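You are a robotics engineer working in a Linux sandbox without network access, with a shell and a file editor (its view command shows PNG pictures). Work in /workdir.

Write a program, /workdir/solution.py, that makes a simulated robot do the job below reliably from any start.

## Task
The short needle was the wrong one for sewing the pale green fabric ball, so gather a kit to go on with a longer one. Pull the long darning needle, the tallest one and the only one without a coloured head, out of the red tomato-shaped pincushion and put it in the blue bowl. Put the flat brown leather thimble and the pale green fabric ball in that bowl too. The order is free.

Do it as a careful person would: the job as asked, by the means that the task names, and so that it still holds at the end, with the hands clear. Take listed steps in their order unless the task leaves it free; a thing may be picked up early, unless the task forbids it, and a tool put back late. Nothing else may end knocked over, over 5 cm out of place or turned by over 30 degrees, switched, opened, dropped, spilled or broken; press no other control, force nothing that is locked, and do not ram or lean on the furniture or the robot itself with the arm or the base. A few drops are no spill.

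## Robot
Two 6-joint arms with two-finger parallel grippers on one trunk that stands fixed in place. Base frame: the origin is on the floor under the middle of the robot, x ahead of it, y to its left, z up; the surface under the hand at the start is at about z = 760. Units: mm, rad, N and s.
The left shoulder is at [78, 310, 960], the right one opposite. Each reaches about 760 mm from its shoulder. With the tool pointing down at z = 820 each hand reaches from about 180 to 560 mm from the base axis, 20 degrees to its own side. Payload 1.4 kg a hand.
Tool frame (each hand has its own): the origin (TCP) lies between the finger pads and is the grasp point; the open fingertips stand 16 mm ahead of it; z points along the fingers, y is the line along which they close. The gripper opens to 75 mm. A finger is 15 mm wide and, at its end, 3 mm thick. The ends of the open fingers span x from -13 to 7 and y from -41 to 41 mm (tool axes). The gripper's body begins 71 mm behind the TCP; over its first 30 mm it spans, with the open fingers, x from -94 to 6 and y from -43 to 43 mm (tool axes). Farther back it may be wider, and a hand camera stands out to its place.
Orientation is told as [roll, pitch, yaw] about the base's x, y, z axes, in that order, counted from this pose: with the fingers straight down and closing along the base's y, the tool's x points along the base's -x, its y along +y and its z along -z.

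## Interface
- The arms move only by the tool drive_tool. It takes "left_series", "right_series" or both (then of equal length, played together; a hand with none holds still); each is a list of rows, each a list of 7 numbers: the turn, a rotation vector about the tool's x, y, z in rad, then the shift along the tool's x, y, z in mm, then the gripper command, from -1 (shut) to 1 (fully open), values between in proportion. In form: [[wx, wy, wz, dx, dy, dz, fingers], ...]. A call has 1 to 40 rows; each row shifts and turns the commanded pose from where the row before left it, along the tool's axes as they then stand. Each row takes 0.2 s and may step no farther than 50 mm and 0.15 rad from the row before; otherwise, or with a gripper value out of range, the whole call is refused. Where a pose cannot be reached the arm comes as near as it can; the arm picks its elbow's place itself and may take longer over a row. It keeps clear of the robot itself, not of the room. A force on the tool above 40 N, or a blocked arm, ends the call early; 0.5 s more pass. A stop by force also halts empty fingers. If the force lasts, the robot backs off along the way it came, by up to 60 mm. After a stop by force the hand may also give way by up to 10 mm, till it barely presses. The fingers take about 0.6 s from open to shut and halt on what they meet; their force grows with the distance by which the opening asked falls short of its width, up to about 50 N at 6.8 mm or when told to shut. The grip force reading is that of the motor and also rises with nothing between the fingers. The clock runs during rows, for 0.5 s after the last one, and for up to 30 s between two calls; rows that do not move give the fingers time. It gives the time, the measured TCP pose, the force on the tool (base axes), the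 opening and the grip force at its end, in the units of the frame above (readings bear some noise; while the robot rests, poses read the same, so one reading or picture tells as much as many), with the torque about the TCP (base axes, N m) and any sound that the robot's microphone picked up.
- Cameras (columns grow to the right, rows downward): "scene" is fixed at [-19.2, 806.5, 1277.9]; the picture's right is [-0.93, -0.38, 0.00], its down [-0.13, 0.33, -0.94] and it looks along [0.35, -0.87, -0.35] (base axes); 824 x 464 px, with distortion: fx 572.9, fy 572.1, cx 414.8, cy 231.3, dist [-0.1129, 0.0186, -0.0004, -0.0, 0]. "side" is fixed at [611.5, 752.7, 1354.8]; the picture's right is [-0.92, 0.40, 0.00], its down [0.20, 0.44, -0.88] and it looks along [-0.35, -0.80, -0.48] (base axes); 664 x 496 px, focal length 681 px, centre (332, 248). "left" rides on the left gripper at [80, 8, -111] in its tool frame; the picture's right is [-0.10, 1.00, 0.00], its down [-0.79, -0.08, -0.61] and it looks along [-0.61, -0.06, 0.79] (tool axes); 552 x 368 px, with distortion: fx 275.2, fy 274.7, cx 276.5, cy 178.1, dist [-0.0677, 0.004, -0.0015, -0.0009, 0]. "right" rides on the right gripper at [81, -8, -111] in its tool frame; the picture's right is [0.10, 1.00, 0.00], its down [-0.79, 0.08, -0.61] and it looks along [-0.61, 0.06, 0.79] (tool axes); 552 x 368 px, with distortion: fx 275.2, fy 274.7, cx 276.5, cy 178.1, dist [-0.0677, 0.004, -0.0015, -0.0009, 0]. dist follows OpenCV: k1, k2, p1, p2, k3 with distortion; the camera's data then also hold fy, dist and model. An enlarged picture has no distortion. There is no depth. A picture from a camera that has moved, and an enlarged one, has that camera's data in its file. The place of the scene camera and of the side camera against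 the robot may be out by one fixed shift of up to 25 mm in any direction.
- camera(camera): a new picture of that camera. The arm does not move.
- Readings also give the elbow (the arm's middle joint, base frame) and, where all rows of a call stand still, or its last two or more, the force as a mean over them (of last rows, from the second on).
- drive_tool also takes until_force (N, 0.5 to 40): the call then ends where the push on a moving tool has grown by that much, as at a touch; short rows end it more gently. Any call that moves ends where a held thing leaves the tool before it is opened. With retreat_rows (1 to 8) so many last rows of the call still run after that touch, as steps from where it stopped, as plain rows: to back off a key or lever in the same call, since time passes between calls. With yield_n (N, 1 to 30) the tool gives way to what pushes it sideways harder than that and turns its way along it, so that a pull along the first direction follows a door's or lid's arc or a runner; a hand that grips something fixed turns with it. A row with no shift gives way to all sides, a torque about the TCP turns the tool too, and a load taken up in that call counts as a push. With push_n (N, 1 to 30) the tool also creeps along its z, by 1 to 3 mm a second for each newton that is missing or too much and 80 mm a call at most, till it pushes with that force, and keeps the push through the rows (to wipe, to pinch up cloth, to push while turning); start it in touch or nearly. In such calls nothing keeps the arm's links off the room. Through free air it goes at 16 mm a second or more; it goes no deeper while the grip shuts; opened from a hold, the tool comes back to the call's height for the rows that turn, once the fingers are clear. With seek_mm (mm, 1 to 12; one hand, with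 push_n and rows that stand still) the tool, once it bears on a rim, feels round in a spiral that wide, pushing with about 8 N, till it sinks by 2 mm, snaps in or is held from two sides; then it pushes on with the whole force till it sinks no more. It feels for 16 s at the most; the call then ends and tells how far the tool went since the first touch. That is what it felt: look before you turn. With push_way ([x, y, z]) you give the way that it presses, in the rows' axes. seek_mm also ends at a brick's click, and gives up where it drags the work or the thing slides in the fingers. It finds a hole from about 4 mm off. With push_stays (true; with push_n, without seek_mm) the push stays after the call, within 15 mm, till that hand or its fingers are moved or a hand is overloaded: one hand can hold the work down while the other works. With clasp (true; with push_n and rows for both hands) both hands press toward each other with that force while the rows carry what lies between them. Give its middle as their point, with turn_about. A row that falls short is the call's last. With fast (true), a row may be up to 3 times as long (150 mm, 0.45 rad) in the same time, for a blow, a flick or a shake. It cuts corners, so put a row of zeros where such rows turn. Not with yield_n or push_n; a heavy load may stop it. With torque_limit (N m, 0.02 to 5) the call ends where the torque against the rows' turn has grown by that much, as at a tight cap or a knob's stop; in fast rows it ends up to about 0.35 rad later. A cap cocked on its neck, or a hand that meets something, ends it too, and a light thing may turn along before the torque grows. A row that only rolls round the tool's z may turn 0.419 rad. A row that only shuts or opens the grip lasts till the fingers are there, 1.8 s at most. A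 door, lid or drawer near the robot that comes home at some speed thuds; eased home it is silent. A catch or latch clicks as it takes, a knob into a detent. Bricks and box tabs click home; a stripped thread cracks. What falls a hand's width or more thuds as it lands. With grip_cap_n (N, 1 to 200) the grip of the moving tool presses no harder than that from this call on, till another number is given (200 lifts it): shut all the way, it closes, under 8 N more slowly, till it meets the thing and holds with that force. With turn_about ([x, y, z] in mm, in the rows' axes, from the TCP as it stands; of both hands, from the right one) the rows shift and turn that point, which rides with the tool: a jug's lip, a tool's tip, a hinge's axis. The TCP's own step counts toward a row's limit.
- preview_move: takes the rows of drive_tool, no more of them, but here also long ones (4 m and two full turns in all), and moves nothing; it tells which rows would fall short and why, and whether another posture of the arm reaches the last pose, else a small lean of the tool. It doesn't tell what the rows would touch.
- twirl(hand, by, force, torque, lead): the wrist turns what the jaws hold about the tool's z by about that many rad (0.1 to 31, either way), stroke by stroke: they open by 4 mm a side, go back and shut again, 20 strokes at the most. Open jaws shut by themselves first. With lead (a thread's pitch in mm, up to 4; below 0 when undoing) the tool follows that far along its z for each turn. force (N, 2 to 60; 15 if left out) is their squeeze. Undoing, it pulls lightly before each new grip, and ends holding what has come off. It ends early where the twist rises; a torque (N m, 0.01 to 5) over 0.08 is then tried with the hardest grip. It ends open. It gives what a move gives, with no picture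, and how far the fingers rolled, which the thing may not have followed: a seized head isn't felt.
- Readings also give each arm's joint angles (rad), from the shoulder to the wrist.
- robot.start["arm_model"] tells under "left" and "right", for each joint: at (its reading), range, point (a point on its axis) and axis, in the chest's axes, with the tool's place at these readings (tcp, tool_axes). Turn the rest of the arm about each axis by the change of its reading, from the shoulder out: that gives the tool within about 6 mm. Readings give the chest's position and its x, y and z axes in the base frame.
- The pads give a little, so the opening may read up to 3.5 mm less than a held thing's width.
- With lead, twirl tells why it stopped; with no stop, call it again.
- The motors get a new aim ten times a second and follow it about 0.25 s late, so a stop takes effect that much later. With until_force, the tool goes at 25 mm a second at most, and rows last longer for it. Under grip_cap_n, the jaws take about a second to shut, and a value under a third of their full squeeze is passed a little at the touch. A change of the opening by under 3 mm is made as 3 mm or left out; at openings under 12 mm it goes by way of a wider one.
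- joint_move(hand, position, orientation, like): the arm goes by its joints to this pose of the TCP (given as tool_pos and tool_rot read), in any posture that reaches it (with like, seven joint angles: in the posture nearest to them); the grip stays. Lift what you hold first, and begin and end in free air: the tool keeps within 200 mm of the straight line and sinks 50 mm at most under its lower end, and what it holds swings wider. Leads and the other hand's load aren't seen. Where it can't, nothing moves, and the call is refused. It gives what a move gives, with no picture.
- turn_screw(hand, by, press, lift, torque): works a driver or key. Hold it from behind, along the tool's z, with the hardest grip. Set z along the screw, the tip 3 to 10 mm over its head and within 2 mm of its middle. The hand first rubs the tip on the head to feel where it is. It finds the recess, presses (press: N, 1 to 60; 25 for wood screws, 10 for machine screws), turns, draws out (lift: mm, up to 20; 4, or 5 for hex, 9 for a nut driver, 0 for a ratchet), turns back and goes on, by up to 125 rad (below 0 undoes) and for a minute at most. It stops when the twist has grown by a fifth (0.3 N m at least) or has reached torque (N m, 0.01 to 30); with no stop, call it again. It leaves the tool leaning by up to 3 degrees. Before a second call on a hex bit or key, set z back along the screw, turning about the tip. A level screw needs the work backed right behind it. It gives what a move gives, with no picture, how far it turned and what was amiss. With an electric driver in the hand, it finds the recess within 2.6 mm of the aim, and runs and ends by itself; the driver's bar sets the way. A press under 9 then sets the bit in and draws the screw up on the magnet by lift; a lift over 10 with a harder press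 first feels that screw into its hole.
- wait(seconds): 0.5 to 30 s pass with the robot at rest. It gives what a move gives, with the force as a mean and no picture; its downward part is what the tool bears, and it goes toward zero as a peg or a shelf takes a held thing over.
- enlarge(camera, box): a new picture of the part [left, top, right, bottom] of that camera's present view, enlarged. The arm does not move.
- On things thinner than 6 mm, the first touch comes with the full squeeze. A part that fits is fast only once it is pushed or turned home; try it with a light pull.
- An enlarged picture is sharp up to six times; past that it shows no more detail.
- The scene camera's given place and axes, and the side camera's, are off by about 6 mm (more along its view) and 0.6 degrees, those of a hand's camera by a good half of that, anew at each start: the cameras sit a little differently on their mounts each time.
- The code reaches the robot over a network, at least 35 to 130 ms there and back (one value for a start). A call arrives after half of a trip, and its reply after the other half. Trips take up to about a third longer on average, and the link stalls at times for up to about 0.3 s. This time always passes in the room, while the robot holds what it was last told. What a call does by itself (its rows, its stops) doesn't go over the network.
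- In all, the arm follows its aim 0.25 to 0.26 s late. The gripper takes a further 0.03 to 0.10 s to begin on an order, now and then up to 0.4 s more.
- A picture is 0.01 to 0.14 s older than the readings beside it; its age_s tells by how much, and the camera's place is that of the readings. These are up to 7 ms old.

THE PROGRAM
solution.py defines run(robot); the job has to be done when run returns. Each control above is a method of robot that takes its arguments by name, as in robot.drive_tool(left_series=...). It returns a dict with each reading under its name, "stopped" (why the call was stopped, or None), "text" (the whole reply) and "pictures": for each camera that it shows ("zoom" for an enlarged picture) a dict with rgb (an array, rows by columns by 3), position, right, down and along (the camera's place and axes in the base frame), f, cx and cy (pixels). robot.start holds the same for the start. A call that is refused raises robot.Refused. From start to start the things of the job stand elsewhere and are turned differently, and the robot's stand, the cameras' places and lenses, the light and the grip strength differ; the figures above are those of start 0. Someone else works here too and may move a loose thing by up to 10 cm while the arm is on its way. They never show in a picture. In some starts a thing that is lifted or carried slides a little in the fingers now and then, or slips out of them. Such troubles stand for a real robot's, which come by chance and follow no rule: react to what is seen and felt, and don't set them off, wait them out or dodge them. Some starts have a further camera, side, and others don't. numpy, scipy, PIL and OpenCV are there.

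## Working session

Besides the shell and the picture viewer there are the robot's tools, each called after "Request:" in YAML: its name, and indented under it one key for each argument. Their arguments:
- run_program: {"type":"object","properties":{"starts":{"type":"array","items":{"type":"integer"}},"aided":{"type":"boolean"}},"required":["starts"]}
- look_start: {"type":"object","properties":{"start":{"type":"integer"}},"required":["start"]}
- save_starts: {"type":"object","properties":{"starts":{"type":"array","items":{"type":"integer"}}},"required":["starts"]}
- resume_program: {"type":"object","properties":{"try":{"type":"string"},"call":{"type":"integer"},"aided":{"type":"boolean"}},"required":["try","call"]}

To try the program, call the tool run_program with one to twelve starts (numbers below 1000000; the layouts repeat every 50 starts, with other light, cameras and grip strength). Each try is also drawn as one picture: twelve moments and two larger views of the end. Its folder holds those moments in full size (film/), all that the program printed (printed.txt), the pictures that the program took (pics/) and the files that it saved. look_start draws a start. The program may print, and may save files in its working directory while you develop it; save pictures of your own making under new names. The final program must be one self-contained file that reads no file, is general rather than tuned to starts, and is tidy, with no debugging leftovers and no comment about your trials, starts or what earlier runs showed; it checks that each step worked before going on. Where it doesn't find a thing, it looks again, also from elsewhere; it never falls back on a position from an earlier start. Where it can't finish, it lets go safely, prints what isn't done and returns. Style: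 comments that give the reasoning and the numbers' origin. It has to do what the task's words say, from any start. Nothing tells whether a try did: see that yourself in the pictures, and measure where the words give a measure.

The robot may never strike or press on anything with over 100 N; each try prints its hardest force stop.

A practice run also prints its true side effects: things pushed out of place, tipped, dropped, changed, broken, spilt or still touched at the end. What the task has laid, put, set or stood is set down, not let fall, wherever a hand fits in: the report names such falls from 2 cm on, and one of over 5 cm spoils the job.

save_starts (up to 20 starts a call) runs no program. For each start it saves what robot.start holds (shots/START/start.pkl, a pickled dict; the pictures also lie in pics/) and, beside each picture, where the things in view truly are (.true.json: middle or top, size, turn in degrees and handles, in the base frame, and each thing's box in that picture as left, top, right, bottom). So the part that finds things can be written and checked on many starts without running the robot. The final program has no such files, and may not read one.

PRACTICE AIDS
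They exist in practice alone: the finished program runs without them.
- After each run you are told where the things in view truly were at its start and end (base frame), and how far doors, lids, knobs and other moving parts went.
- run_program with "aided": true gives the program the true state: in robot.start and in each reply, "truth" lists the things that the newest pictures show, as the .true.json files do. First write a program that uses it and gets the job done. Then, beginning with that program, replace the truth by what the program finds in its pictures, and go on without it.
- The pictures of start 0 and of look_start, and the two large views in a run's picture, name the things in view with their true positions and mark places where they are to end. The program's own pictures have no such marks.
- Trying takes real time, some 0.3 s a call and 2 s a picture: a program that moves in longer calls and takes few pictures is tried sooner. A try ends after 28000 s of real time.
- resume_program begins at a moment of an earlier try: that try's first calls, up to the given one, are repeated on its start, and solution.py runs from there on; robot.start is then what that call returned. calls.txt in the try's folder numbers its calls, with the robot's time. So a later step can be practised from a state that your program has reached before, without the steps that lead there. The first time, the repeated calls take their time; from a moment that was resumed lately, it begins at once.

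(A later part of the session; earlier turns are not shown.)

```bash
cd /workdir && sed -n 700,1080p solution.py
```

```text
    def __init__(self, robot, side):
        self.robot, self.side = robot, side
        self.outward = 1 if side == "left" else -1
        self.skew, self.lift = np.eye(3), 0.0       # the readings' error, till it is measured
        self.calibrated = self.parked = False
        self.read(robot.start)
        self.aim, self.opening = self.reading, FULL_OPENING

        self.first_picture = picture = robot.start["pictures"][side]
        axes = np.array([picture["right"], picture["down"], picture["along"]]).T
        self.camera_place = self.R.T @ (picture["position"] - self.p)
        self.camera_axes = self.R.T @ Rotation.from_matrix(axes).as_matrix()

        model, chest = robot.start["arm_model"][side], np.array(robot.start["chest position"])
        self.zero, self.ranges, self.pivots, self.joint_axes = (
            np.array(model[key])[self.JOINTS] for key in ("at", "range", "point", "axis"))
        self.pivots = self.pivots + chest
        tool_axes = Rotation.from_matrix(np.array(model["tool_axes"]).T).as_matrix()
        self.home = np.array(model["tcp"]) + chest, tool_axes

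    def read(self, reply):
        self.reading = np.array(reply[f"{self.side}_tool_pos"]), from_angles(reply[f"{self.side}_tool_rot"])
        self.width = reply[f"{self.side}_grip_width"]

    @property
    def p(self):
        return self.reading[0] + self.lift * UP

    @property
    def R(self):
        return self.skew @ self.reading[1]

    def facing(self, point):
        """Heading from the shoulder to a point."""
        return bearing(point - self.pivots[0])

    def reaches(self, places, attitudes, spare):
        """Which of these poses the arm reaches with so many mm to spare (damped least squares)."""
        places = places - self.lift * UP + spare * unit((places - self.pivots[0]) * [1, 1, 0])
        attitudes = self.skew.T @ attitudes
        low, high = (self.ranges + [0.06, -0.06]).T
        angles = np.tile(self.zero, (len(places), 1))
        for _ in range(25):
            rotation, offset, axes, pivots = np.tile(np.eye(3), (len(places), 1, 1)), 0.0, [], []
            for axis, pivot, angle in zip(unit(self.joint_axes), self.pivots, (angles - self.zero).T):
                axes.append(rotation @ axis)
                pivots.append(rotation @ pivot + offset)
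                rotation = rotation @ turn(angle[:, None] * axis)
                offset = pivots[-1] - rotation @ pivot
            tcp, axes = rotation @ self.home[0] + offset, np.array(axes)
            # A radian counts as 200 mm, about the hand's length.
            error = np.hstack([places - tcp, 200 * turn_between(rotation @ self.home[1], attitudes)])
            slopes = np.concatenate([np.cross(axes, tcp - pivots), 200 * axes], axis=2).transpose(1, 0, 2)
            step = np.linalg.solve(slopes @ slopes.transpose(0, 2, 1) + 25 * np.eye(6),
                                   slopes @ error[..., None])[..., 0]
            step /= np.maximum(1, np.abs(step).max(axis=1, keepdims=True) / 0.5)
            angles = np.clip(angles + step, low, high)
        return np.linalg.norm(error, axis=1) < 1

    def play(self, rows, **options):
        """Run rows, with the fingers as last set. Returns why the call was stopped, if it was."""
        fingers = 2 * self.opening / FULL_OPENING - 1
        series = [[*map(float, row), fingers] for row in rows]
        reply = self.robot.drive_tool(**{f"{self.side}_series": series}, **options)
        self.read(reply)
        self.parked = False
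        # After a stop or a shortfall the robot goes on from about where the tool is.
        if reply["stopped"] or any("out of reach" in key for key in reply):
            self.aim = self.reading
        return reply["stopped"]

    def drive(self, shift, rotation=np.zeros(3), speed=120.0):
        """Shift and turn the commanded pose, easing in and out: a sudden end sets the hand swaying."""
        seconds = max(np.linalg.norm(shift) / speed, np.linalg.norm(rotation) / 0.4)
        count = int(np.clip(np.ceil(seconds / 0.2) + 1, 2, 40))
        (place, axes), rows = self.aim, []
        for share in np.diff(-np.cos(np.linspace(0, np.pi, count + 1))) / 2:
            rows.append(np.r_[axes.T @ rotation, axes.T @ shift] * share)
            axes = turn(rotation * share) @ axes
        self.aim = place + shift, axes
        return self.play(rows)

    def move(self, place, axes=None, speed=120.0):
        """Go straight to a pose; friction leaves the tool a few mm short of it."""
        rotation = np.zeros(3) if axes is None else turn_between(self.aim[1], self.skew.T @ axes)
        return self.drive(place - self.lift * UP - self.aim[0], rotation, speed)

    def creep(self, place, tolerance):
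        """Go to a place exactly, by asking again for what the readings show to be missing."""
        for _ in range(4):
            if np.linalg.norm(place - self.p) < tolerance:
                break
            stopped = self.drive(place - self.p, speed=30)
            if stopped:
                return stopped
        return None

    def touch_down(self, lowest):
        """Sink till the fingers stand on something, or the TCP is at this height; rest there lightly.

        A stop on force would often come in free air, as joint friction swings the reading by
        10 N. But the arm gives by 3 mm per N, so a touch shows in the tool's staying behind:
        by more than the friction's lag (up to 16 mm), and by most of the last step.
        """
        while self.p[2] > lowest:
            before = self.p[2]
            stopped = self.drive(-8 * UP, speed=20)
            if stopped:
                return stopped
            if self.reading[0][2] - self.aim[0][2] > 16 and before - self.p[2] < 2:
                break
        return self.drive((self.reading[0][2] - 4 - self.aim[0][2]) * UP, speed=40)

    def grip(self, opening, force=SQUEEZE):
        self.opening = opening
        return self.play(np.zeros((4, 6)), grip_cap_n=force)

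    def rest(self):
        """Let the hand come to rest; its sway blurs the camera's place but hardly shows in the readings."""
        self.read(self.robot.wait(seconds=0.5))

    def look(self):
        self.rest()
        return View(self.robot.camera(camera=self.side)["pictures"][self.side], self)

    def look_closely(self, middle, half_width):
        """An enlarged picture that takes in `half_width` mm to each side of a point."""
        self.rest()
        whole = View(self.first_picture, self)
        size = np.array(whole.rgb.shape[1::-1])
        half = size / 2 * np.clip(2 * half_width * whole.scale(middle) / size[0], 0.2, 0.95)
        centre = np.clip(whole.pixels(middle), half, size - half)
        box = np.r_[centre - half, centre + half].round().astype(int).tolist()
        return View(self.robot.enlarge(camera=self.side, box=box)["pictures"]["zoom"], self)

    def recalibrate(self, views, doubt_degrees, doubt_height):
        """Correct the views, and with them the arm's idea of its readings' error; returns whether it could."""
        correction = adjust_views(views, doubt_degrees, doubt_height)
        if correction:
            self.skew, self.lift = correction[0] @ self.skew, self.lift + correction[1]
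        return correction is not None


# ------------------------------------------------------------------------------ planning poses
# Each planner tries a grid of attitudes, drops those that would hit something, and takes the
# cheapest one in reach. The costs are per degree or mm away from the pose that suits best.

def hand_points(opening):
    """Points on the outside of the fingers, the gripper's body and the camera (tool frame)."""
    body = list(product((6, -44, -94), (-43, 0, 43), (-71, -101)))
    camera = list(product((60, 105), (-30, 30), (-90, -130)))
    fingers = [finger_points(opening, side, np.linspace(0, 75, 8)) for side in (1, -1)]
    return np.vstack([*fingers, body, camera])


def relief(things, points, margin):
    """Height of the table, or of the things on it widened by `margin`, under each point."""
    heights = np.full(points.shape[:-1], TABLE)
    for name, thing in things.items():
        distance = apart(points, thing.place)
        if name == "bowl":
            radius, top = BOWL_RADIUS, TABLE + np.interp(distance + margin, *BOWL_SECTION)
        else:
            radius, top = BULK[name][0], thing.place[2] + BULK[name][1]
        heights = np.where(distance < radius + margin, np.maximum(heights, top), heights)
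    return heights


def lowest_poses(things, spots, attitudes, points, margin=4.0):
    """For each attitude, the TCP over its spot at which the first of the tool's points lands."""
    placed = spots[:, None] + points @ attitudes.transpose(0, 2, 1)
    return spots + (relief(things, placed, margin) - placed[..., 2]).max(axis=1, keepdims=True) * UP


def hiding(arm, things, spot, places, attitudes):
    """How much of the things, above all the bowl, stands between a spot and the camera in each pose."""
    sight = np.linspace(spot, places + attitudes @ arm.camera_place, 40, axis=1)
    return np.sum(relief(things, sight, 15) > sight[..., 2], axis=1)


def cheapest_reachable(arm, places, attitudes, costs, hover):
    """The cheapest pose that the arm reaches both as it is and `hover` (a vector) from it.

    An arm stretched to its last 35 mm moves jerkily, which counts 8 against a pose.
    """
    best, order = (np.inf, None), np.argsort(costs)
    for batch in np.array_split(order, len(order) // 200 + 1):
        if costs[batch[0]] >= best[0]:
            break
        just, easily = (arm.reaches(places[batch], attitudes[batch], spare)
                        & arm.reaches(places[batch] + hover, attitudes[batch], spare) for spare in (8, 35))
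        totals = np.where(just, costs[batch] + 8 * ~easily, np.inf)
        if totals.min() < best[0]:
            index = batch[totals.argmin()]
            best = totals.min(), (places[index], attitudes[index])
    return best[1]


def plan_look(arm, spot, others):
    """A pose above the things that points at a spot, which then shows clear of the fingers."""
    swings, tilts = np.mgrid[-90:91:30, 0:51:5].reshape(2, -1)
    attitudes = attitude(arm.facing(spot) + swings, tilts)
    fingers = attitudes[:, :, 2]
    places = spot + fingers * (TRAVEL + 15 - spot[2]) / fingers[:, 2:]
    costs = 0.2 * np.abs(tilts - 10) + 0.06 * np.abs(swings) + 5 * hiding(arm, others, spot, places, attitudes)
    return cheapest_reachable(arm, places, attitudes, costs, 0.0)


def plan_pick(arm, name, thing, others, tilt):
    """The opening and pose for taking a thing off the table, the hand clear of all others."""
    facing = arm.facing(thing.place)
    swings, tilts = np.mgrid[-120:121:5, 0:46:5].reshape(2, -1)
    attitudes = attitude(facing + swings, tilts)
    spots = thing.place - attitudes @ HOLD[name]
    skews = askew(facing + swings, thing.heading) * (name != "ball")
    hidden = hiding(arm, others, thing.place, spots + CARRY * UP, attitudes)
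    costs = 0.4 * np.abs(tilts - tilt) + 0.06 * np.abs(swings) + 0.8 * skews + 5 * hidden
    costs[skews >= 25] = np.inf         # the thimble would no longer fit between the fingers
    # The aim is good to about 4 mm; that little room is taken only where there is no more.
    for opening, margin in product(OPENINGS[name], (10, 4)):
        places = lowest_poses({}, spots, attitudes, hand_points(opening))
        clear = lowest_poses(others, spots, attitudes, hand_points(opening), margin)[:, 2] < places[:, 2] + 0.5
        pose = cheapest_reachable(arm, places, attitudes, np.where(clear, costs, np.inf), CARRY * UP)
        if pose:
            return opening, *pose
    return None


def plan_nudge(arm, bowl, thing, others):
    """The pose from which shut fingers slide the bowl away from a thing, and the shift that does it.

    They meet the rim 15 above their tips, where they are about 18 across, and slant over it
    so that the bowl can't tip. They set out 12 short of it.
    """
    axes = attitude(arm.facing(bowl), UPRIGHT)
    for swing in 0, 20, -20, 40, -40:
        way = compass(bearing(bowl - thing) + swing)
        place = bowl - (BOWL_RADIUS + 9 + 12) * way - 15 * UP - TIP_Z * axes[:, 2]
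        now, then = relief(others, np.array([bowl, bowl + NUDGE * way]), BOWL_RADIUS)
        if then <= now and lowest_poses(others, place[None], axes[None], hand_points(0.0))[0, 2] < place[2]:
            return place, axes, (12 + NUDGE) * way
    return None


def plan_needle_grip(arm, top, up, things):
    """The pose with the needle's top flat between the pads and the fingers across it.

    The more the needle stands off from the fingers, the flatter it can be laid down later.
    """
    swings, angles = np.mgrid[-60:61:10, 20:61:5].reshape(2, -1)
    ahead = compass(arm.facing(top) + swings)
    ahead = unit(ahead - (ahead @ up)[:, None] * up)
    cos, sin = np.cos(np.radians(angles))[:, None], np.sin(np.radians(angles))[:, None]
    x, z = -sin * up - cos * ahead, -cos * up + sin * ahead
    attitudes = np.stack([x, np.cross(z, x), z], axis=-1)
    places = top - NEEDLE_OVERLAP * up - attitudes @ NEEDLE_HOLD
    tilts = np.degrees(np.arccos(-z[:, 2]))
    clear = lowest_poses(things, places, attitudes, hand_points(NEEDLE_OPENING), 10)[:, 2] < places[:, 2]
    # Beyond 45 degrees of tilt the camera hangs as low as the fingertips.
    costs = np.where(clear & (tilts < 45), -angles + 0.2 * np.abs(swings) + 0.5 * tilts, np.inf)
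    return cheapest_reachable(arm, places, attitudes, costs, (PULL + 10) * up)


def plan_set_down(arm, outline, middle, things):
    """The pose that brings a held outline lowest near `middle`, with room to open the fingers."""
    facing = arm.facing(middle)
    # With more roll than this, a light thing may stay lying on the lower finger.
    swings, tilts, rolls = np.mgrid[-110:111:10, -20:51:10, -16:17:8].reshape(3, -1)
    shifts = np.vstack([np.zeros(3), *(r * compass(np.arange(0, 360, 45)) for r in (8, 16))])
    attitudes = np.repeat(attitude(facing + swings, tilts, rolls), len(shifts), axis=0)
    held = outline.mean(axis=0)
    spots = middle + np.tile(shifts, (len(swings), 1)) - attitudes @ held
    places = lowest_poses(things, spots, attitudes, np.vstack([outline, hand_points(arm.width + LET_GO)]))
    turns = np.degrees(np.linalg.norm(turn_between(arm.R, attitudes), axis=1))
    slants = np.degrees(np.arccos(np.minimum(-attitudes[:, 2, 2], 1)))
    costs = (places + attitudes @ held)[:, 2] + 0.04 * turns + 0.1 * np.maximum(slants - 25, 0)
    costs = np.where(turns < 150, costs, np.inf).reshape(-1, len(shifts))
    lowest = np.arange(len(costs)) * len(shifts) + costs.argmin(axis=1)
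    return cheapest_reachable(arm, places[lowest], attitudes[lowest], costs.min(axis=1), CARRY * UP)


def outline_of(name, thing):
    """Points on the outside of a thing as it lies."""
    if name == "ball":
        ways = np.array([way for way in product((-1.0, 0.0, 1.0), repeat=3) if any(way)])
        return thing.place + BALL_RADIUS * unit(ways)
    return thimble_shape(thing.place, thing.heading)

# ------------------------------------------------------------------------------ the job

# Places to look from, for the left hand (the right one mirrors them): x, y, z, heading, tilt.
# The survey's three face the quilt alike and lie well apart, as the calibration needs.
SURVEY = (300, 170, 1000, -10, 10), (380, 150, 970, -10, 25), (350, 40, 980, -20, 20)
NEARER_QUILT = (440, 130, 960, -10, 35), (420, 10, 970, -25, 35)
SEARCH = ((240, 190, 950, -10, 0), (260, 30, 950, -35, 0), (320, 320, 950, 0, 10),
          (430, 240, 930, 0, 25), (430, 60, 930, -25, 30))
PARK = 270, 400, 990, 0, 0
CLEARLY = 0.3           # a finder's score for a thing seen from close by; look-alikes stay below
ATTEMPTS = 6

Load = namedtuple("Load", "arm name outline")       # a held thing; the outline is in the tool frame


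def best_sightings(name, views):
    """Different places where the views show a thing, the best agreed first."""
    seen = [list(FINDERS[name](view)) for view in views]

    def agreement(sighting):
        return sighting.score * (1 + sighting.whole) + sum(
            max((s.score for s in others if apart(s.place, sighting.place) < 20), default=0) for others in seen)

    return distinct(sum(seen, []), agreement)


def needle_shows(arm, outline, asides=(0,)):
    """Whether the needle stands out from the fingertips, at one of these distances from their middle."""
    needle = arm.p + outline @ arm.R.T
    root, point = needle[np.abs(outline[:, 0] - TIP_X - 3).argmin()], needle[-1]
    view = arm.look_closely((root + point) / 2, 45)
    roots = root + np.outer(asides, arm.R[:, 1])
    shaft = 0.7 * (point - root)
    clearness = [find_shaft(view, start, start + shaft, arm.R[:, 1], play=3)[0] for start in roots]
    return max(clearness) > 0.5


class Job:
    def __init__(self, robot):
        self.arms = [Arm(robot, side) for side in ("left", "right")]
        self.things = {}            # the latest sighting of each thing, by name
        self.load = None
        self.misses = 0             # grips in a row that came up empty
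        self.nudged = False         # the bowl is slid aside once at most
        self.needle_drawn = False   # set once the needle has been seen in the fingers
        # One camera hardly tells how far off the needle is, so each miss is followed by
        # a try deeper or shallower; the pads take an error of about 10 either way.
        self.needle_depths = cycle((0, 9, -9))

    # -------------------------------------------------------------------------- getting about

    def check(self, stopped):
        """To be called on the result of each move: is the load still there, and did the move end well?"""
        if self.load:
            arm, name, outline = self.load
            # The fingers read shut on the needle. But a move stops where a load leaves, so look then.
            held = (not stopped or needle_shows(arm, outline)) if name == "needle" else arm.width > EMPTY
            if not held:
                self.load = None
                self.things[name] = Sighting(at_height(arm.p, TABLE + BULK[name][1]))
                raise Trouble(f"the {name} is not in the fingers")
        if stopped:
            raise Trouble(stopped)

    def travel(self, arm, place, axes):
        """Move above the things, first straight up if the hand is down among them."""
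        if arm.p[2] < TRAVEL - 15:
            self.check(arm.move(at_height(arm.p, TRAVEL)))
        if not self.load:
            arm.opening = FULL_OPENING
        self.check(arm.move(place, axes))

    def visit(self, arm, x, y, z, heading, tilt):
        self.travel(arm, np.array([x, y * arm.outward, z]), attitude(heading * arm.outward, tilt))

    def park(self, arm):
        if not arm.parked:
            self.visit(arm, *PARK)
            arm.parked = True

    def take_turn(self, arm):
        """Make way for this arm, and calibrate it if it has not worked yet."""
        for other in self.arms:
            if other is not arm:
                self.park(other)
        if not arm.calibrated:
            self.calibrate(arm)

    def look_from(self, arm, outlooks):
        views = []
        for outlook in outlooks:
            self.visit(arm, *outlook)
            views.append(arm.look())
```

```bash
cd /workdir && sed -n 1080,1460p solution.py
```

```text
            views.append(arm.look())
        return views

    def calibrate(self, arm):
        """Measure the errors of the camera's mount and of the readings, and note what is in view."""
        views = self.look_from(arm, SURVEY)
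        offset = find_camera_offset(views)
        if offset is not None:
            arm.camera_place = arm.camera_place + offset
            for view in views:
                view.eye = view.eye + view.tool @ offset
        if not arm.recalibrate(views, doubt_degrees=4, doubt_height=8):
            views = views[1:] + self.look_from(arm, NEARER_QUILT)
            arm.recalibrate(views, doubt_degrees=4, doubt_height=8)
        arm.calibrated = True
        for name in FINDERS:
            found = best_sightings(name, views)
            if found and found[0].score > 0.5 and name not in self.things:
                self.things[name] = found[0]

    def handiest(self, *places):
        """The loaded arm, or else the one with the shorter way to the farthest of these places."""
        if self.load:
            return self.load.arm
        return min(self.arms, key=lambda arm: max(apart(place, arm.pivots[0]) for place in places))

    # -------------------------------------------------------------------------- finding

    def sight(self, view, name, near, trust=0):
        """Note a thing if the view shows it clearly near a place, or faintly within `trust` of it."""
        found = [s for s in best_sightings(name, [view]) if apart(s.place, near) < 140]
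        for seen in found:
            if seen.score > (CLEARLY / 2 if apart(seen.place, near) < trust else CLEARLY):
                self.things[name] = seen
                return seen
        return None

    def size_up(self, view, name, near):
        """Sight a thing, and the neighbours of one that is to be picked up.

        The room between them is known well only from one picture of both.
        """
        found = self.sight(view, name, near)
        if found and name in HOLD:
            for other in FINDERS.keys() - {name}:
                self.sight(view, other, found.place)
        return found

    def inspect(self, arm, name, place):
        """Look at a place from close above, and again if the thing lies off to one side."""
        for _ in range(3):
            pose = plan_look(arm, place, self.others(name))
            if pose is None:
                return None
            self.take_turn(arm)
            self.travel(arm, *pose)
            thing = self.size_up(arm.look(), name, place)
            if thing is None or (thing.whole and apart(thing.place, place) < 35):
                break
            place = thing.place
        return thing

    def leads(self, name):
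        """Places worth a close look: where the thing was last, then what wider searches show."""
        if name in self.things:
            yield self.things[name].place
        # A load stays well inside the table's edge, where the survey's places are.
        rounds = [(SURVEY, self.load.arm)] if self.load else product((SURVEY, SEARCH), self.arms[::-1])
        for outlooks, arm in rounds:
            self.take_turn(arm)
            yield from (s.place for s in best_sightings(name, self.look_from(arm, outlooks))[:2])

    def locate(self, name):
        """Find a thing; returns the arm that is to deal with it, now above it."""
        for place in self.leads(name):
            arm = self.handiest(place, self.things["bowl"].place if "bowl" in self.things else place)
            if self.inspect(arm, name, place):
                return arm
        raise Missing(f"the {name} is nowhere to be seen")

    def others(self, *names):
        return {name: thing for name, thing in self.things.items() if name not in names}

    def in_bowl(self, arm, name):
        """Look into the bowl for a thing."""
        if not self.inspect(arm, "bowl", self.things["bowl"].place):
            arm = self.locate("bowl")
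        bowl = self.things["bowl"].place
        if name == "needle":
            floor = at_height(bowl, TABLE + BOWL_SECTION[1][0] + 1)
            found = find_lying_needle(arm.look_closely(floor, 75), floor, 40)
        else:
            found = find_in_bowl(arm.look(), bowl, name)
        if found:
            self.things[name] = found
        return found is not None

    # -------------------------------------------------------------------------- taking

    def make_room(self, arm, name):
        """Slide the bowl away from a thing that has fallen too close to it; returns whether it did."""
        bowl, thing = self.things["bowl"].place, self.things[name].place
        if self.nudged or apart(bowl, thing) > BOWL_RADIUS + ELBOW_ROOM:
            return False
        plan = plan_nudge(arm, bowl, thing, self.others("bowl"))
        if plan is None:
            return False
        place, axes, shift = plan
        self.travel(arm, at_height(place, TRAVEL), axes)
        arm.grip(0.0)
        self.check(arm.move(place + 10 * UP, speed=50) or arm.creep(place, 2.0))
        self.nudged = True
        self.check(arm.drive(shift, speed=25) or arm.creep(place + shift, 3.0))
        self.check(arm.move(place + shift / 2 + 10 * UP, speed=30))
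        return True

    def aim_at(self, arm, name, tilt):
        """Bring the hand over a thing, turned to take it; returns the opening and pose for that."""
        for _ in range(4):
            thing = self.things[name]
            plan = plan_pick(arm, name, thing, self.others(name), tilt)
            if plan is None:
                raise Trouble(f"the hand cannot get at the {name}")
            opening, place, axes = plan
            # Tilted by over 25 degrees, the hand stays back a little to keep the thing in the picture.
            back = 110 * max(np.hypot(*axes[:2, 2]) - 0.4, 0) * compass(bearing(-axes[:, 0]))
            self.travel(arm, at_height(place - back, TRAVEL), axes)
            self.check(arm.move(place - back + CARRY * UP, speed=60))
            # Seen with the hand already turned, most of the readings' error drops out of the aim.
            seen = self.size_up(arm.look(), name, thing.place)
            if seen is None:
                raise Trouble(f"the {name} is no longer where it was")
            if seen.whole and apart(seen.place, thing.place) < 15 and askew(seen.heading, thing.heading) < 15:
                return opening, place + seen.place - thing.place, axes
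        raise Trouble(f"the pictures disagree on where the {name} lies")

    def centre_on(self, arm, name, place, axes):
        """Sink to just above the thing and correct the sideways aim; returns the place to go down to.

        If the thing seems to wander sideways as the hand sinks, the hand has a roll that its
        readings don't show. Left alone, that would put one finger on the thing.
        """
        far, high = self.things[name], arm.p[2]
        self.check(arm.move(place + 28 * UP, speed=50))
        near = self.sight(arm.look(), name, far.place)
        if near is None:        # the fingers may hide it
            return place
        if apart(near.place, far.place) > 20:
            raise Trouble(f"the {name} is no longer where it was")
        across = axes[:, 1]
        wander = (near.place - far.place) @ across
        roll = np.clip(wander / (arm.p[2] - high), -0.14, 0.14)
        arm.skew = turn(roll * np.cross(UP, across)) @ arm.skew
        aside = (wander - roll * (arm.p[2] - near.place[2])) * across
        self.things[name] = far._replace(place=far.place + aside)
        self.check(arm.move(place + aside + 28 * UP, axes, speed=30))
        return place + aside

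    def grasp(self, arm, name):
        """Close the fingers on a thing, their tips standing on the table; returns where the TCP is for that."""
        # Plumb fingers get deepest beside a low thing, but their flare needs room. After
        # a miss they lean further, in case it came down on something that isn't known.
        tilt = (0 if self.things[name].in_the_open else UPRIGHT) + 12 * (self.misses % 3)
        lift = arm.lift
        for _ in range(3):
            opening, place, axes = self.aim_at(arm, name, tilt)
            arm.grip(opening)
            place = self.centre_on(arm, name, place, axes)
            self.check(arm.creep(place + HEIGHT_DOUBT * UP, 2.0) or arm.touch_down(place[2] - HEIGHT_DOUBT))
            # The table gives a truer height than the pictures. A wrong height has also put the
            # aim out, by three quarters as much, so after a large correction aim again.
            error = np.clip(place[2] - arm.p[2], -HEIGHT_DOUBT, HEIGHT_DOUBT)
            arm.lift += error
            if abs(error) < 7:
                arm.grip(0.0)
                break
        if not EMPTY < arm.width < opening - 10:
            arm.lift = lift         # what the hand stood on may not have been the table
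            self.misses += 1
            arm.grip(opening)
            raise Trouble(f"the fingers did not close on the {name}")
        self.misses = 0
        return place

    def pick_up(self, arm, name):
        """Take a thing off the table, and see that it has come along."""
        place = self.grasp(arm, name)
        thing, bowl = self.things.pop(name), self.things["bowl"].place
        outline = outline_of(name, thing)
        self.load = Load(arm, name, (outline - place) @ arm.R)
        under_rim = BOWL_RADIUS + 5 - apart(outline, bowl).min()
        if under_rim > 0:       # out sideways first, or it would lift the bowl
            self.check(arm.drive(under_rim * compass(bearing(thing.place - bowl)) + 12 * UP, speed=30))
        self.check(arm.move(arm.p + CARRY * UP, speed=50))
        if any(s.score > CLEARLY and apart(s.place, thing.place) < 20 for s in FINDERS[name](arm.look())):
            self.lower(place)
            self.release(place)
            raise Trouble(f"the fingers had taken something other than the {name}")

    def measure_needle(self, arm):
        """The standing needle's top and direction, from enlarged pictures taken 50 mm apart."""
        cushion = self.things["pincushion"].place
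        heading = arm.facing(cushion)
        middle, views = at_height(cushion, TRAVEL + 10) - 20 * compass(heading), []
        for aside in (50, 0, -50):
            self.travel(arm, middle + aside * compass(heading + 90), attitude(heading, 30))
            views.append(arm.look_closely(cushion + 30 * UP, 70))
        seen = self.sight(views[-1], "pincushion", cushion)
        if seen is None or apart(seen.place, cushion) > 25:
            raise Trouble("the pincushion is no longer where it was")
        levelled = arm.recalibrate(views, doubt_degrees=2, doubt_height=6)
        needle = find_standing_needle(views, cushion)
        if needle is None:
            raise Trouble("the pictures show no needle in the pincushion")
        top, up = needle
        # All distances are as wrong as the steps between the pictures, by up to 8 %.
        # The needle's height over the cloth is the better yardstick, unless it has been moved.
        scale = (NEEDLE_TOP - CLOTH) / (top[2] - CLOTH)
        if levelled and abs(scale - 1) < 0.12:
            top = views[1].eye + scale * (top - views[1].eye)
            arm.lift += NEEDLE_TOP - top[2]
            top = at_height(top, NEEDLE_TOP)
        return top, up

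    def pull_needle(self, arm):
        """Take the needle by its top and draw it out along its own line."""
        top, up = self.measure_needle(arm)
        pose = plan_needle_grip(arm, top, up, self.others("pincushion"))
        if pose is None:
            raise Trouble("the needle is out of reach")
        place, axes = pose
        self.travel(arm, place + 55 * up, axes)
        arm.opening = NEEDLE_OPENING
        self.check(arm.move(place + 28 * up, speed=30))
        # One more look, now from the side and with the hand turned as it will grip.
        view = arm.look_closely(top - 5 * up, 45)
        clearness, end = find_shaft(view, top - 28 * up, top - 4 * up, view.axes[:, 0], play=10)
        if clearness < 0.5 or np.linalg.norm(end - top) > 14:
            raise Trouble("the needle is no longer where it was")
        end = end + next(self.needle_depths) * unit(end - view.eye)
        place = place + end - top
        self.check(arm.drive(place + 8 * up - arm.p, speed=30) or arm.creep(place, 1.2))
        arm.grip(0.0, FULL_SQUEEZE)
        outline = (end - np.linspace(0, NEEDLE_LENGTH, 7)[:, None] * up - arm.p) @ arm.R * [1, 0, 1]
        stopped = arm.drive((PULL + 10) * up, speed=25)         # 10 go into turning the friction round
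        if stopped or not needle_shows(arm, outline):
            arm.grip(NEEDLE_OPENING)
            raise Trouble(stopped or "the needle did not come with the fingers")
        self.load, self.needle_drawn = Load(arm, "needle", outline), True

    def take(self, name):
        if name != "needle":
            arm = self.locate(name)
            self.pick_up(self.locate(name) if self.make_room(arm, name) else arm, name)
        elif self.needle_drawn:
            raise Missing("the needle has fallen, and is too thin to be pinched off the table")
        else:
            self.pull_needle(self.locate("pincushion"))

    # -------------------------------------------------------------------------- putting

    def bring_over(self, middle):
        """Carry the load to just above the rim's height over a place; returns the pose to go down to."""
        arm, name, outline = self.load
        pose = plan_set_down(arm, outline, middle, self.things)
        if pose is None:
            return None
        place, axes = pose
        lowest = (np.vstack([outline, hand_points(arm.width)]) @ axes[2]).min()
        hover = at_height(place, TABLE + BOWL_DEPTH + OVER_RIM[name] - lowest)
        if arm.p[2] > hover[2] + 45:        # from over the pincushion: clear its pins first
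            self.check(arm.move(at_height(hover, arm.p[2]), axes, speed=80))
        elif arm.p[2] < TABLE + CARRY - lowest - 20:
            self.check(arm.move(at_height(arm.p, TABLE + CARRY - lowest), speed=50))
        self.check(arm.move(hover, axes, speed=80))
        return place

    def lower(self, place):
        """Go down to where the load is about to land."""
        arm = self.load.arm
        self.check(arm.move(place + 24 * UP, speed=40) or arm.drive(place + 12 * UP - arm.p, speed=30))

    def release(self, place):
        """Set the load down without pressing, which would tip the bowl; open a little and draw back."""
        arm, name, outline = self.load
        self.check(arm.drive(place + UP - arm.p, speed=20))
        self.load = None
        self.things[name] = Sighting(at_height(arm.p + arm.R @ outline.mean(axis=0), TABLE + BULK[name][1]))
        arm.grip(arm.width + LET_GO)
        # The needle sinks into the soft pads and may stay in one; a light pinch frees it.
        for _ in range(3):
            if name != "needle" or not needle_shows(arm, outline, (-LET_GO / 2, LET_GO / 2)):
                break
            arm.grip(0.0, force=5)
            arm.grip(LET_GO)
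        self.check(arm.move(place + CARRY * UP, speed=50))

    def lay_aside(self):
        """Lay the load on free table, as near the middle as may be, where both hands reach."""
        spots = np.array([(x, y, TABLE) for y in sorted(range(-240, 241, 30), key=abs) for x in (420, 380)])
        for spot in spots[relief(self.things, spots, 60) == TABLE]:
            place = self.bring_over(spot)
            if place is not None:
                self.lower(place)
                return self.release(place)
        raise Trouble("there is no free place within reach")

    def put_in_bowl(self):
        """Carry the load to the bowl, following that if it has been moved, and set it down in it."""
        arm = self.load.arm
        for _ in range(4):
            bowl = self.things["bowl"]
            place = self.bring_over(bowl.place)
            if place is None:
                self.lay_aside()
                raise Trouble(f"the {arm.side} hand does not reach the bowl")
            view = arm.look()
            seen = self.sight(view, "bowl", bowl.place, trust=12)       # the rim may be seen very flat
            if seen is None:
                self.locate("bowl")
            elif apart(seen.place, bowl.place) < 20:
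                # The rim's size tells the hand's height over it better than the readings do.
                rim = range_bowl(view, seen.place)
                arm.lift += seen.place[2] - rim[2]
                self.things["bowl"] = seen = seen._replace(place=at_height(rim, seen.place[2]))
                place = place + seen.place - bowl.place
                self.lower(place)
                if bowl_shows(arm.look(), seen.place):
                    return self.release(place)
                self.check(arm.move(place + CARRY * UP, speed=50))
        raise Trouble("the bowl does not stay in its place")

    # -------------------------------------------------------------------------- the whole

    def try_to_bring(self, name):
        """Go on with one thing from wherever it is now, till it is seen in the bowl."""
        if not self.load:
            if "bowl" not in self.things:
                self.locate("bowl")
            bowl = self.things["bowl"].place
            near = name in self.things and apart(self.things[name].place, bowl) < 2 * BOWL_RADIUS
            if near and self.in_bowl(self.handiest(bowl), name):
                return
            self.take(name)
        arm = self.load.arm
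        self.put_in_bowl()
        if not self.in_bowl(arm, name):
            raise Trouble("it does not show in the bowl")

    def bring(self, name):
        """Get one thing into the bowl, starting over after each mishap; returns whether it is there."""
        searches = 0
        for attempt in range(ATTEMPTS):
            try:
                self.try_to_bring(name)
                return True
            except Trouble as trouble:
                print(f"{name}, attempt {attempt + 1}: {trouble}")
                searches += isinstance(trouble, Missing)
                if searches == 2:
                    break
        for _ in range(3):
            if self.load:
                with reported(f"laying down the {self.load.name}"):
                    self.lay_aside()
        return False


def run(robot):
    job = Job(robot)
    with reported("first look"):
        job.take_turn(job.arms[0])
    # The needle goes first, to lie flat on the bowl's floor. One thing may be in
    # the way of another, so whatever is still missing gets a second round.
    missing = ["needle", "thimble", "ball"]
    for _ in range(2):
        missing = [name for name in missing if not job.bring(name)]
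    for arm in job.arms:
        with reported(f"clearing the {arm.side} hand"):
            job.park(arm)
    print(f"Not in the bowl: {', '.join(missing)}." if missing else "All three things are in the bowl.")
```

```bash
cd /workdir && head -3 src/e_arm.py src/g_job.py && tail -n 2 src/d_needle.py src/f_plan.py && sed -i '1i\\' src/e_arm.py && sed -i '1i\\' src/g_job.py && dev/build.sh final && grep -n -B3 '^# -----' solution.py | cut -c1-60
```

```text
==> src/e_arm.py <==

# ------------------------------------------------------------------------------ the arms


==> src/g_job.py <==

# ------------------------------------------------------------------------------ the job

==> src/d_needle.py <==
    note("lying needle", scores.max(), lines[line, point], bearing(ways[line]), len(pieces))
    return Sighting(lines[line, point], scores.max(), bearing(ways[line])) if scores.max() > 0.4 else None

==> src/f_plan.py <==
        return thing.place + BALL_RADIUS * unit(ways)
    return thimble_shape(thing.place, thing.heading)
1462 solution.py
73-        print(f"{step}: {trouble}")
74-
75-
76:# -------------------------------------------------------
--
131-    return np.array(points)
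132-
133-
134:# ------------------------------------------------------
--
313-    return turn(x[:3]), x[3]
314-
315-
316:# ------------------------------------------------------
--
579-FINDERS = {"ball": find_ball, "pincushion": find_cushion
580-
581-
582:# ------------------------------------------------------
--
692-    return Sighting(lines[line, point], scores.max(), be
693-
694-
695:# ------------------------------------------------------
--
841-        return correction is not None
842-
843-
844:# ------------------------------------------------------
--
987-    return thimble_shape(thing.place, thing.heading)
988-
989-
990:# ------------------------------------------------------
```

Request:
run_program:
  starts: [106,107]

```text
start 106: the program ran to its end; ended at 208 s after 139 calls; force stops 0; side effects: none; picture: runs/040_start106/film.png
truly, at the start (base frame, mm): scrap bowl middle [321.0, 62.0, 782.0], turned 65.0 degrees; leather thimble middle [494.0, -127.0, 766.0], turned -56.0 degrees; fabric ball middle [380.0, -80.0, 775.0], turned -90.0 degrees; pot of finished beads middle [630.0, 515.0, 790.0], turned 10.0 degrees; pincushion middle [520.0, 200.0, 782.0], turned 90.0 degrees; finished fabric bead middle [630.0, 515.0, 777.0], turned -90.0 degrees; finished fabric bead middle [630.0, 543.0, 777.0], turned -90.0 degrees
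truly, at the end (base frame, mm): long darning needle middle [318.0, 56.0, 767.0], turned -148.0 degrees; scrap bowl middle [321.0, 62.0, 782.0], turned 65.0 degrees; leather thimble middle [321.0, 54.0, 774.0], turned -28.0 degrees; fabric ball middle [335.0, 74.0, 783.0], turned -88.0 degrees; glass-headed pin middle [495.0, 212.0, 802.0], turned -17.0 degrees; glass-headed pin middle [501.0, 194.0, 804.0], turned 35.0 degrees; glass-headed pin middle [516.0, 182.0, 802.0], turned 86.0 degrees; pincushion middle [518.0, 205.0, 782.0], turned 95.0 degrees; glass-headed pin middle [541.0, 209.0, 802.0], turned -171.0 degrees; glass-headed pin middle [532.0, 191.0, 804.0], turned 138.0 degrees; pot of finished beads middle [630.0, 515.0, 790.0], turned 10.0 degrees; finished fabric bead middle [630.0, 543.0, 777.0], turned -90.0 degrees
truly, parts that move: sewing box lid turns from 0 (shut) to 93 (open) degrees: -0 at the start, -0 to -0 on the way, -0 at the end
All three things are in the bowl.

start 107: the program ran to its end; ended at 198 s after 144 calls; force stops 0; side effects: none; picture: runs/040_start107/film.png
truly, at the start (base frame, mm): scrap bowl middle [359.0, -20.0, 782.0], turned 24.0 degrees; leather thimble middle [451.0, -211.0, 766.0], turned -135.0 degrees; fabric ball middle [380.0, -180.0, 775.0], turned -90.0 degrees; small thread reel middle [602.0, -296.0, 785.0], turned -90.0 degrees; pot of finished beads middle [630.0, 415.0, 790.0], turned 10.0 degrees; finished fabric bead middle [630.0, 415.0, 777.0], turned -90.0 degrees; finished fabric bead middle [630.0, 443.0, 777.0], turned -90.0 degrees; finished fabric bead middle [630.0, 386.0, 777.0], turned -90.0 degrees; pincushion middle [520.0, 100.0, 782.0], turned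 90.0 degrees; small thread reel middle [614.0, -362.0, 785.0], turned -40.0 degrees; bail of the pot of finished beads middle [680.0, 424.0, 822.0], turned to -0.0 degrees (shut 0.0, open 165.0); finished fabric bead middle [655.0, 429.0, 777.0], turned -90.0 degrees; finished fabric bead middle [655.0, 400.0, 777.0], turned -90.0 degrees
truly, at the end (base frame, mm): long darning needle middle [365.0, -28.0, 767.0], turned -151.0 degrees; scrap bowl middle [359.0, -20.0, 782.0], turned 24.0 degrees; leather thimble middle [360.0, -29.0, 774.0], turned -136.0 degrees; fabric ball middle [358.0, 2.0, 784.0], turned -73.0 degrees; glass-headed pin middle [488.0, 119.0, 802.0], turned -29.0 degrees; glass-headed pin middle [505.0, 128.0, 804.0], turned -81.0 degrees; small thread reel middle [614.0, -362.0, 785.0], turned -40.0 degrees; small thread reel middle [602.0, -296.0, 785.0], turned -90.0 degrees; glass-headed pin middle [489.0, 100.0, 804.0], turned 22.0 degrees; pot of finished beads middle [630.0, 415.0, 790.0], turned 10.0 degrees; pincushion middle [509.0, 108.0, 782.0], turned 82.0 degrees; glass-headed pin middle [502.0, 85.0, 802.0], turned 73.0 degrees; glass-headed pin middle [532.0, 106.0, 802.0], turned 176.0 degrees; glass-headed pin middle [520.0, 91.0, 804.0], turned 125.0 degrees; bail of the pot of finished beads middle [680.0, 424.0, 822.0], turned to -0.0 degrees (shut 0.0, open 165.0)
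truly, parts that move: bail of the pot of finished beads turns from 0 (shut) to 165 (open) degrees: -0 at the start, -0 to -0 on the way, -0 at the end; sewing box lid turns from 0 (shut) to 93 (open) degrees: -0 at the start, -0 to -0 on the way, -0 at the end
All three things are in the bowl.
```

View /workdir/runs/040_start107/film.png

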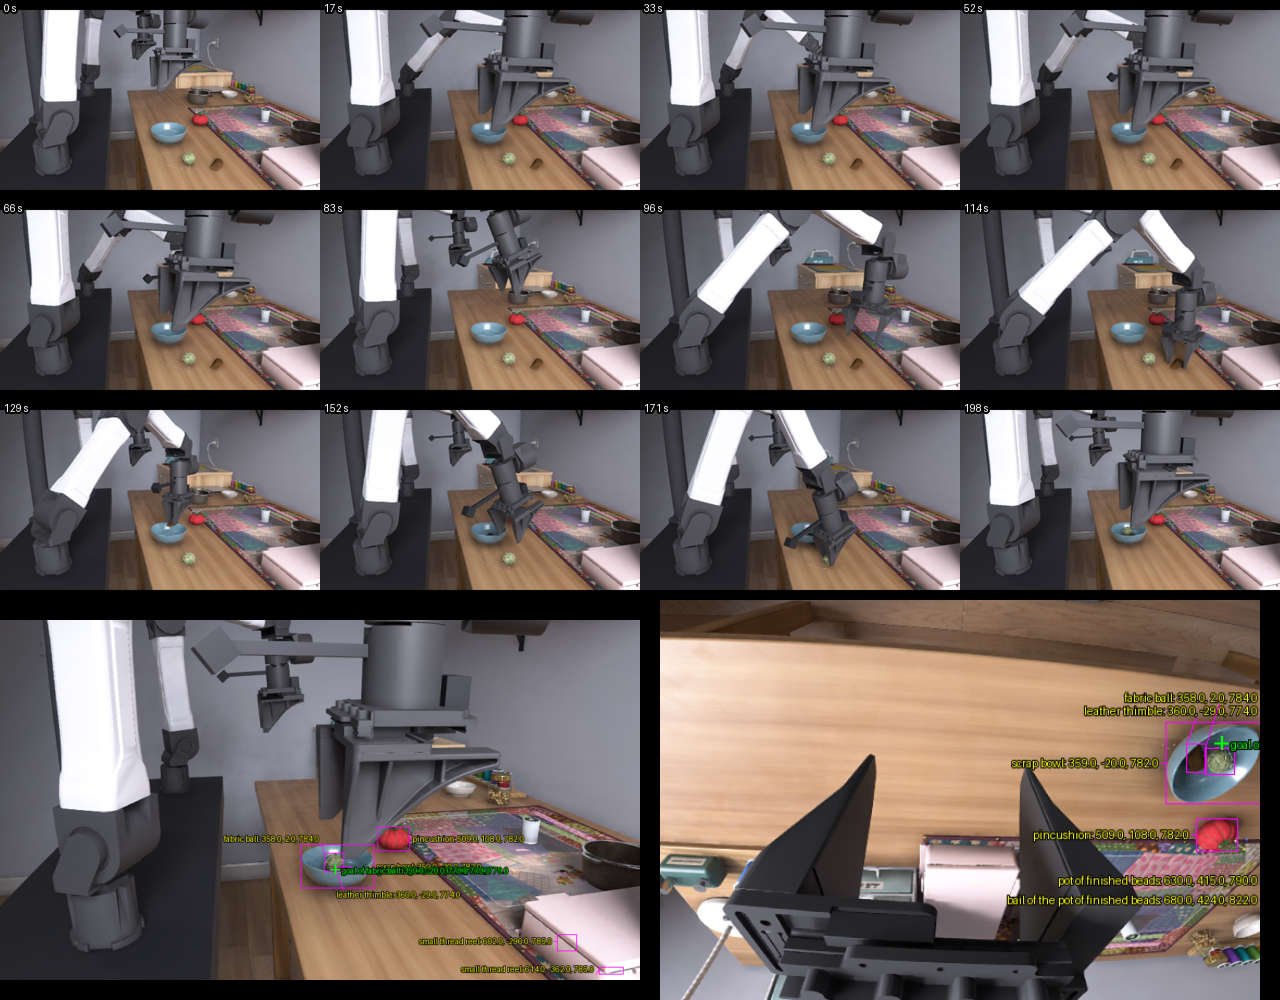

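```bash
cd /workdir && ls runs/040_start107 && sed -n 1,70p runs/040_start107/calls.txt | cut -c1-200
```

```text
calls.txt
film
film.png
pics
printed.txt
solution.py
1 2.8 s drive_tool
2 5.7 s drive_tool
3 6.8 s wait
4 6.8 s camera
5 8.4 s drive_tool
6 9.4 s wait
7 9.5 s camera
8 11.3 s drive_tool
9 12.3 s wait
10 12.4 s camera
11 16.9 s drive_tool
12 18.0 s wait
13 18.0 s camera
14 19.6 s drive_tool
15 20.6 s wait
16 20.7 s enlarge
17 22.1 s drive_tool
18 23.1 s wait
19 23.2 s enlarge
20 24.5 s drive_tool
21 25.6 s wait
22 25.6 s enlarge
23 33.3 s drive_tool
24 35.1 s drive_tool
25 36.1 s wait
26 36.2 s enlarge
27 39.0 s drive_tool
28 40.2 s drive_tool
29 41.7 s drive_tool
30 45.7 s drive_tool
31 46.7 s wait
32 46.8 s enlarge
33 51.8 s drive_tool
34 52.9 s wait
35 52.9 s camera
36 55.0 s drive_tool
37 56.6 s drive_tool
38 57.6 s wait
39 57.7 s camera
40 59.0 s drive_tool
41 60.6 s drive_tool
42 61.7 s wait
43 61.7 s enlarge
44 65.8 s drive_tool
45 69.8 s drive_tool
46 70.8 s wait
47 70.9 s camera
48 72.0 s wait
49 72.1 s enlarge
50 77.5 s drive_tool
51 80.2 s drive_tool
52 81.3 s wait
53 81.3 s camera
54 82.9 s drive_tool
55 84.0 s wait
56 84.1 s camera
57 85.8 s drive_tool
58 86.9 s wait
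59 86.9 s camera
60 91.1 s drive_tool
61 92.2 s wait
62 92.2 s camera
63 95.0 s drive_tool
64 96.2 s drive_tool
65 97.2 s wait
66 97.3 s camera
67 100.7 s drive_tool
68 102.4 s drive_tool
69 103.5 s wait
70 103.5 s camera
```

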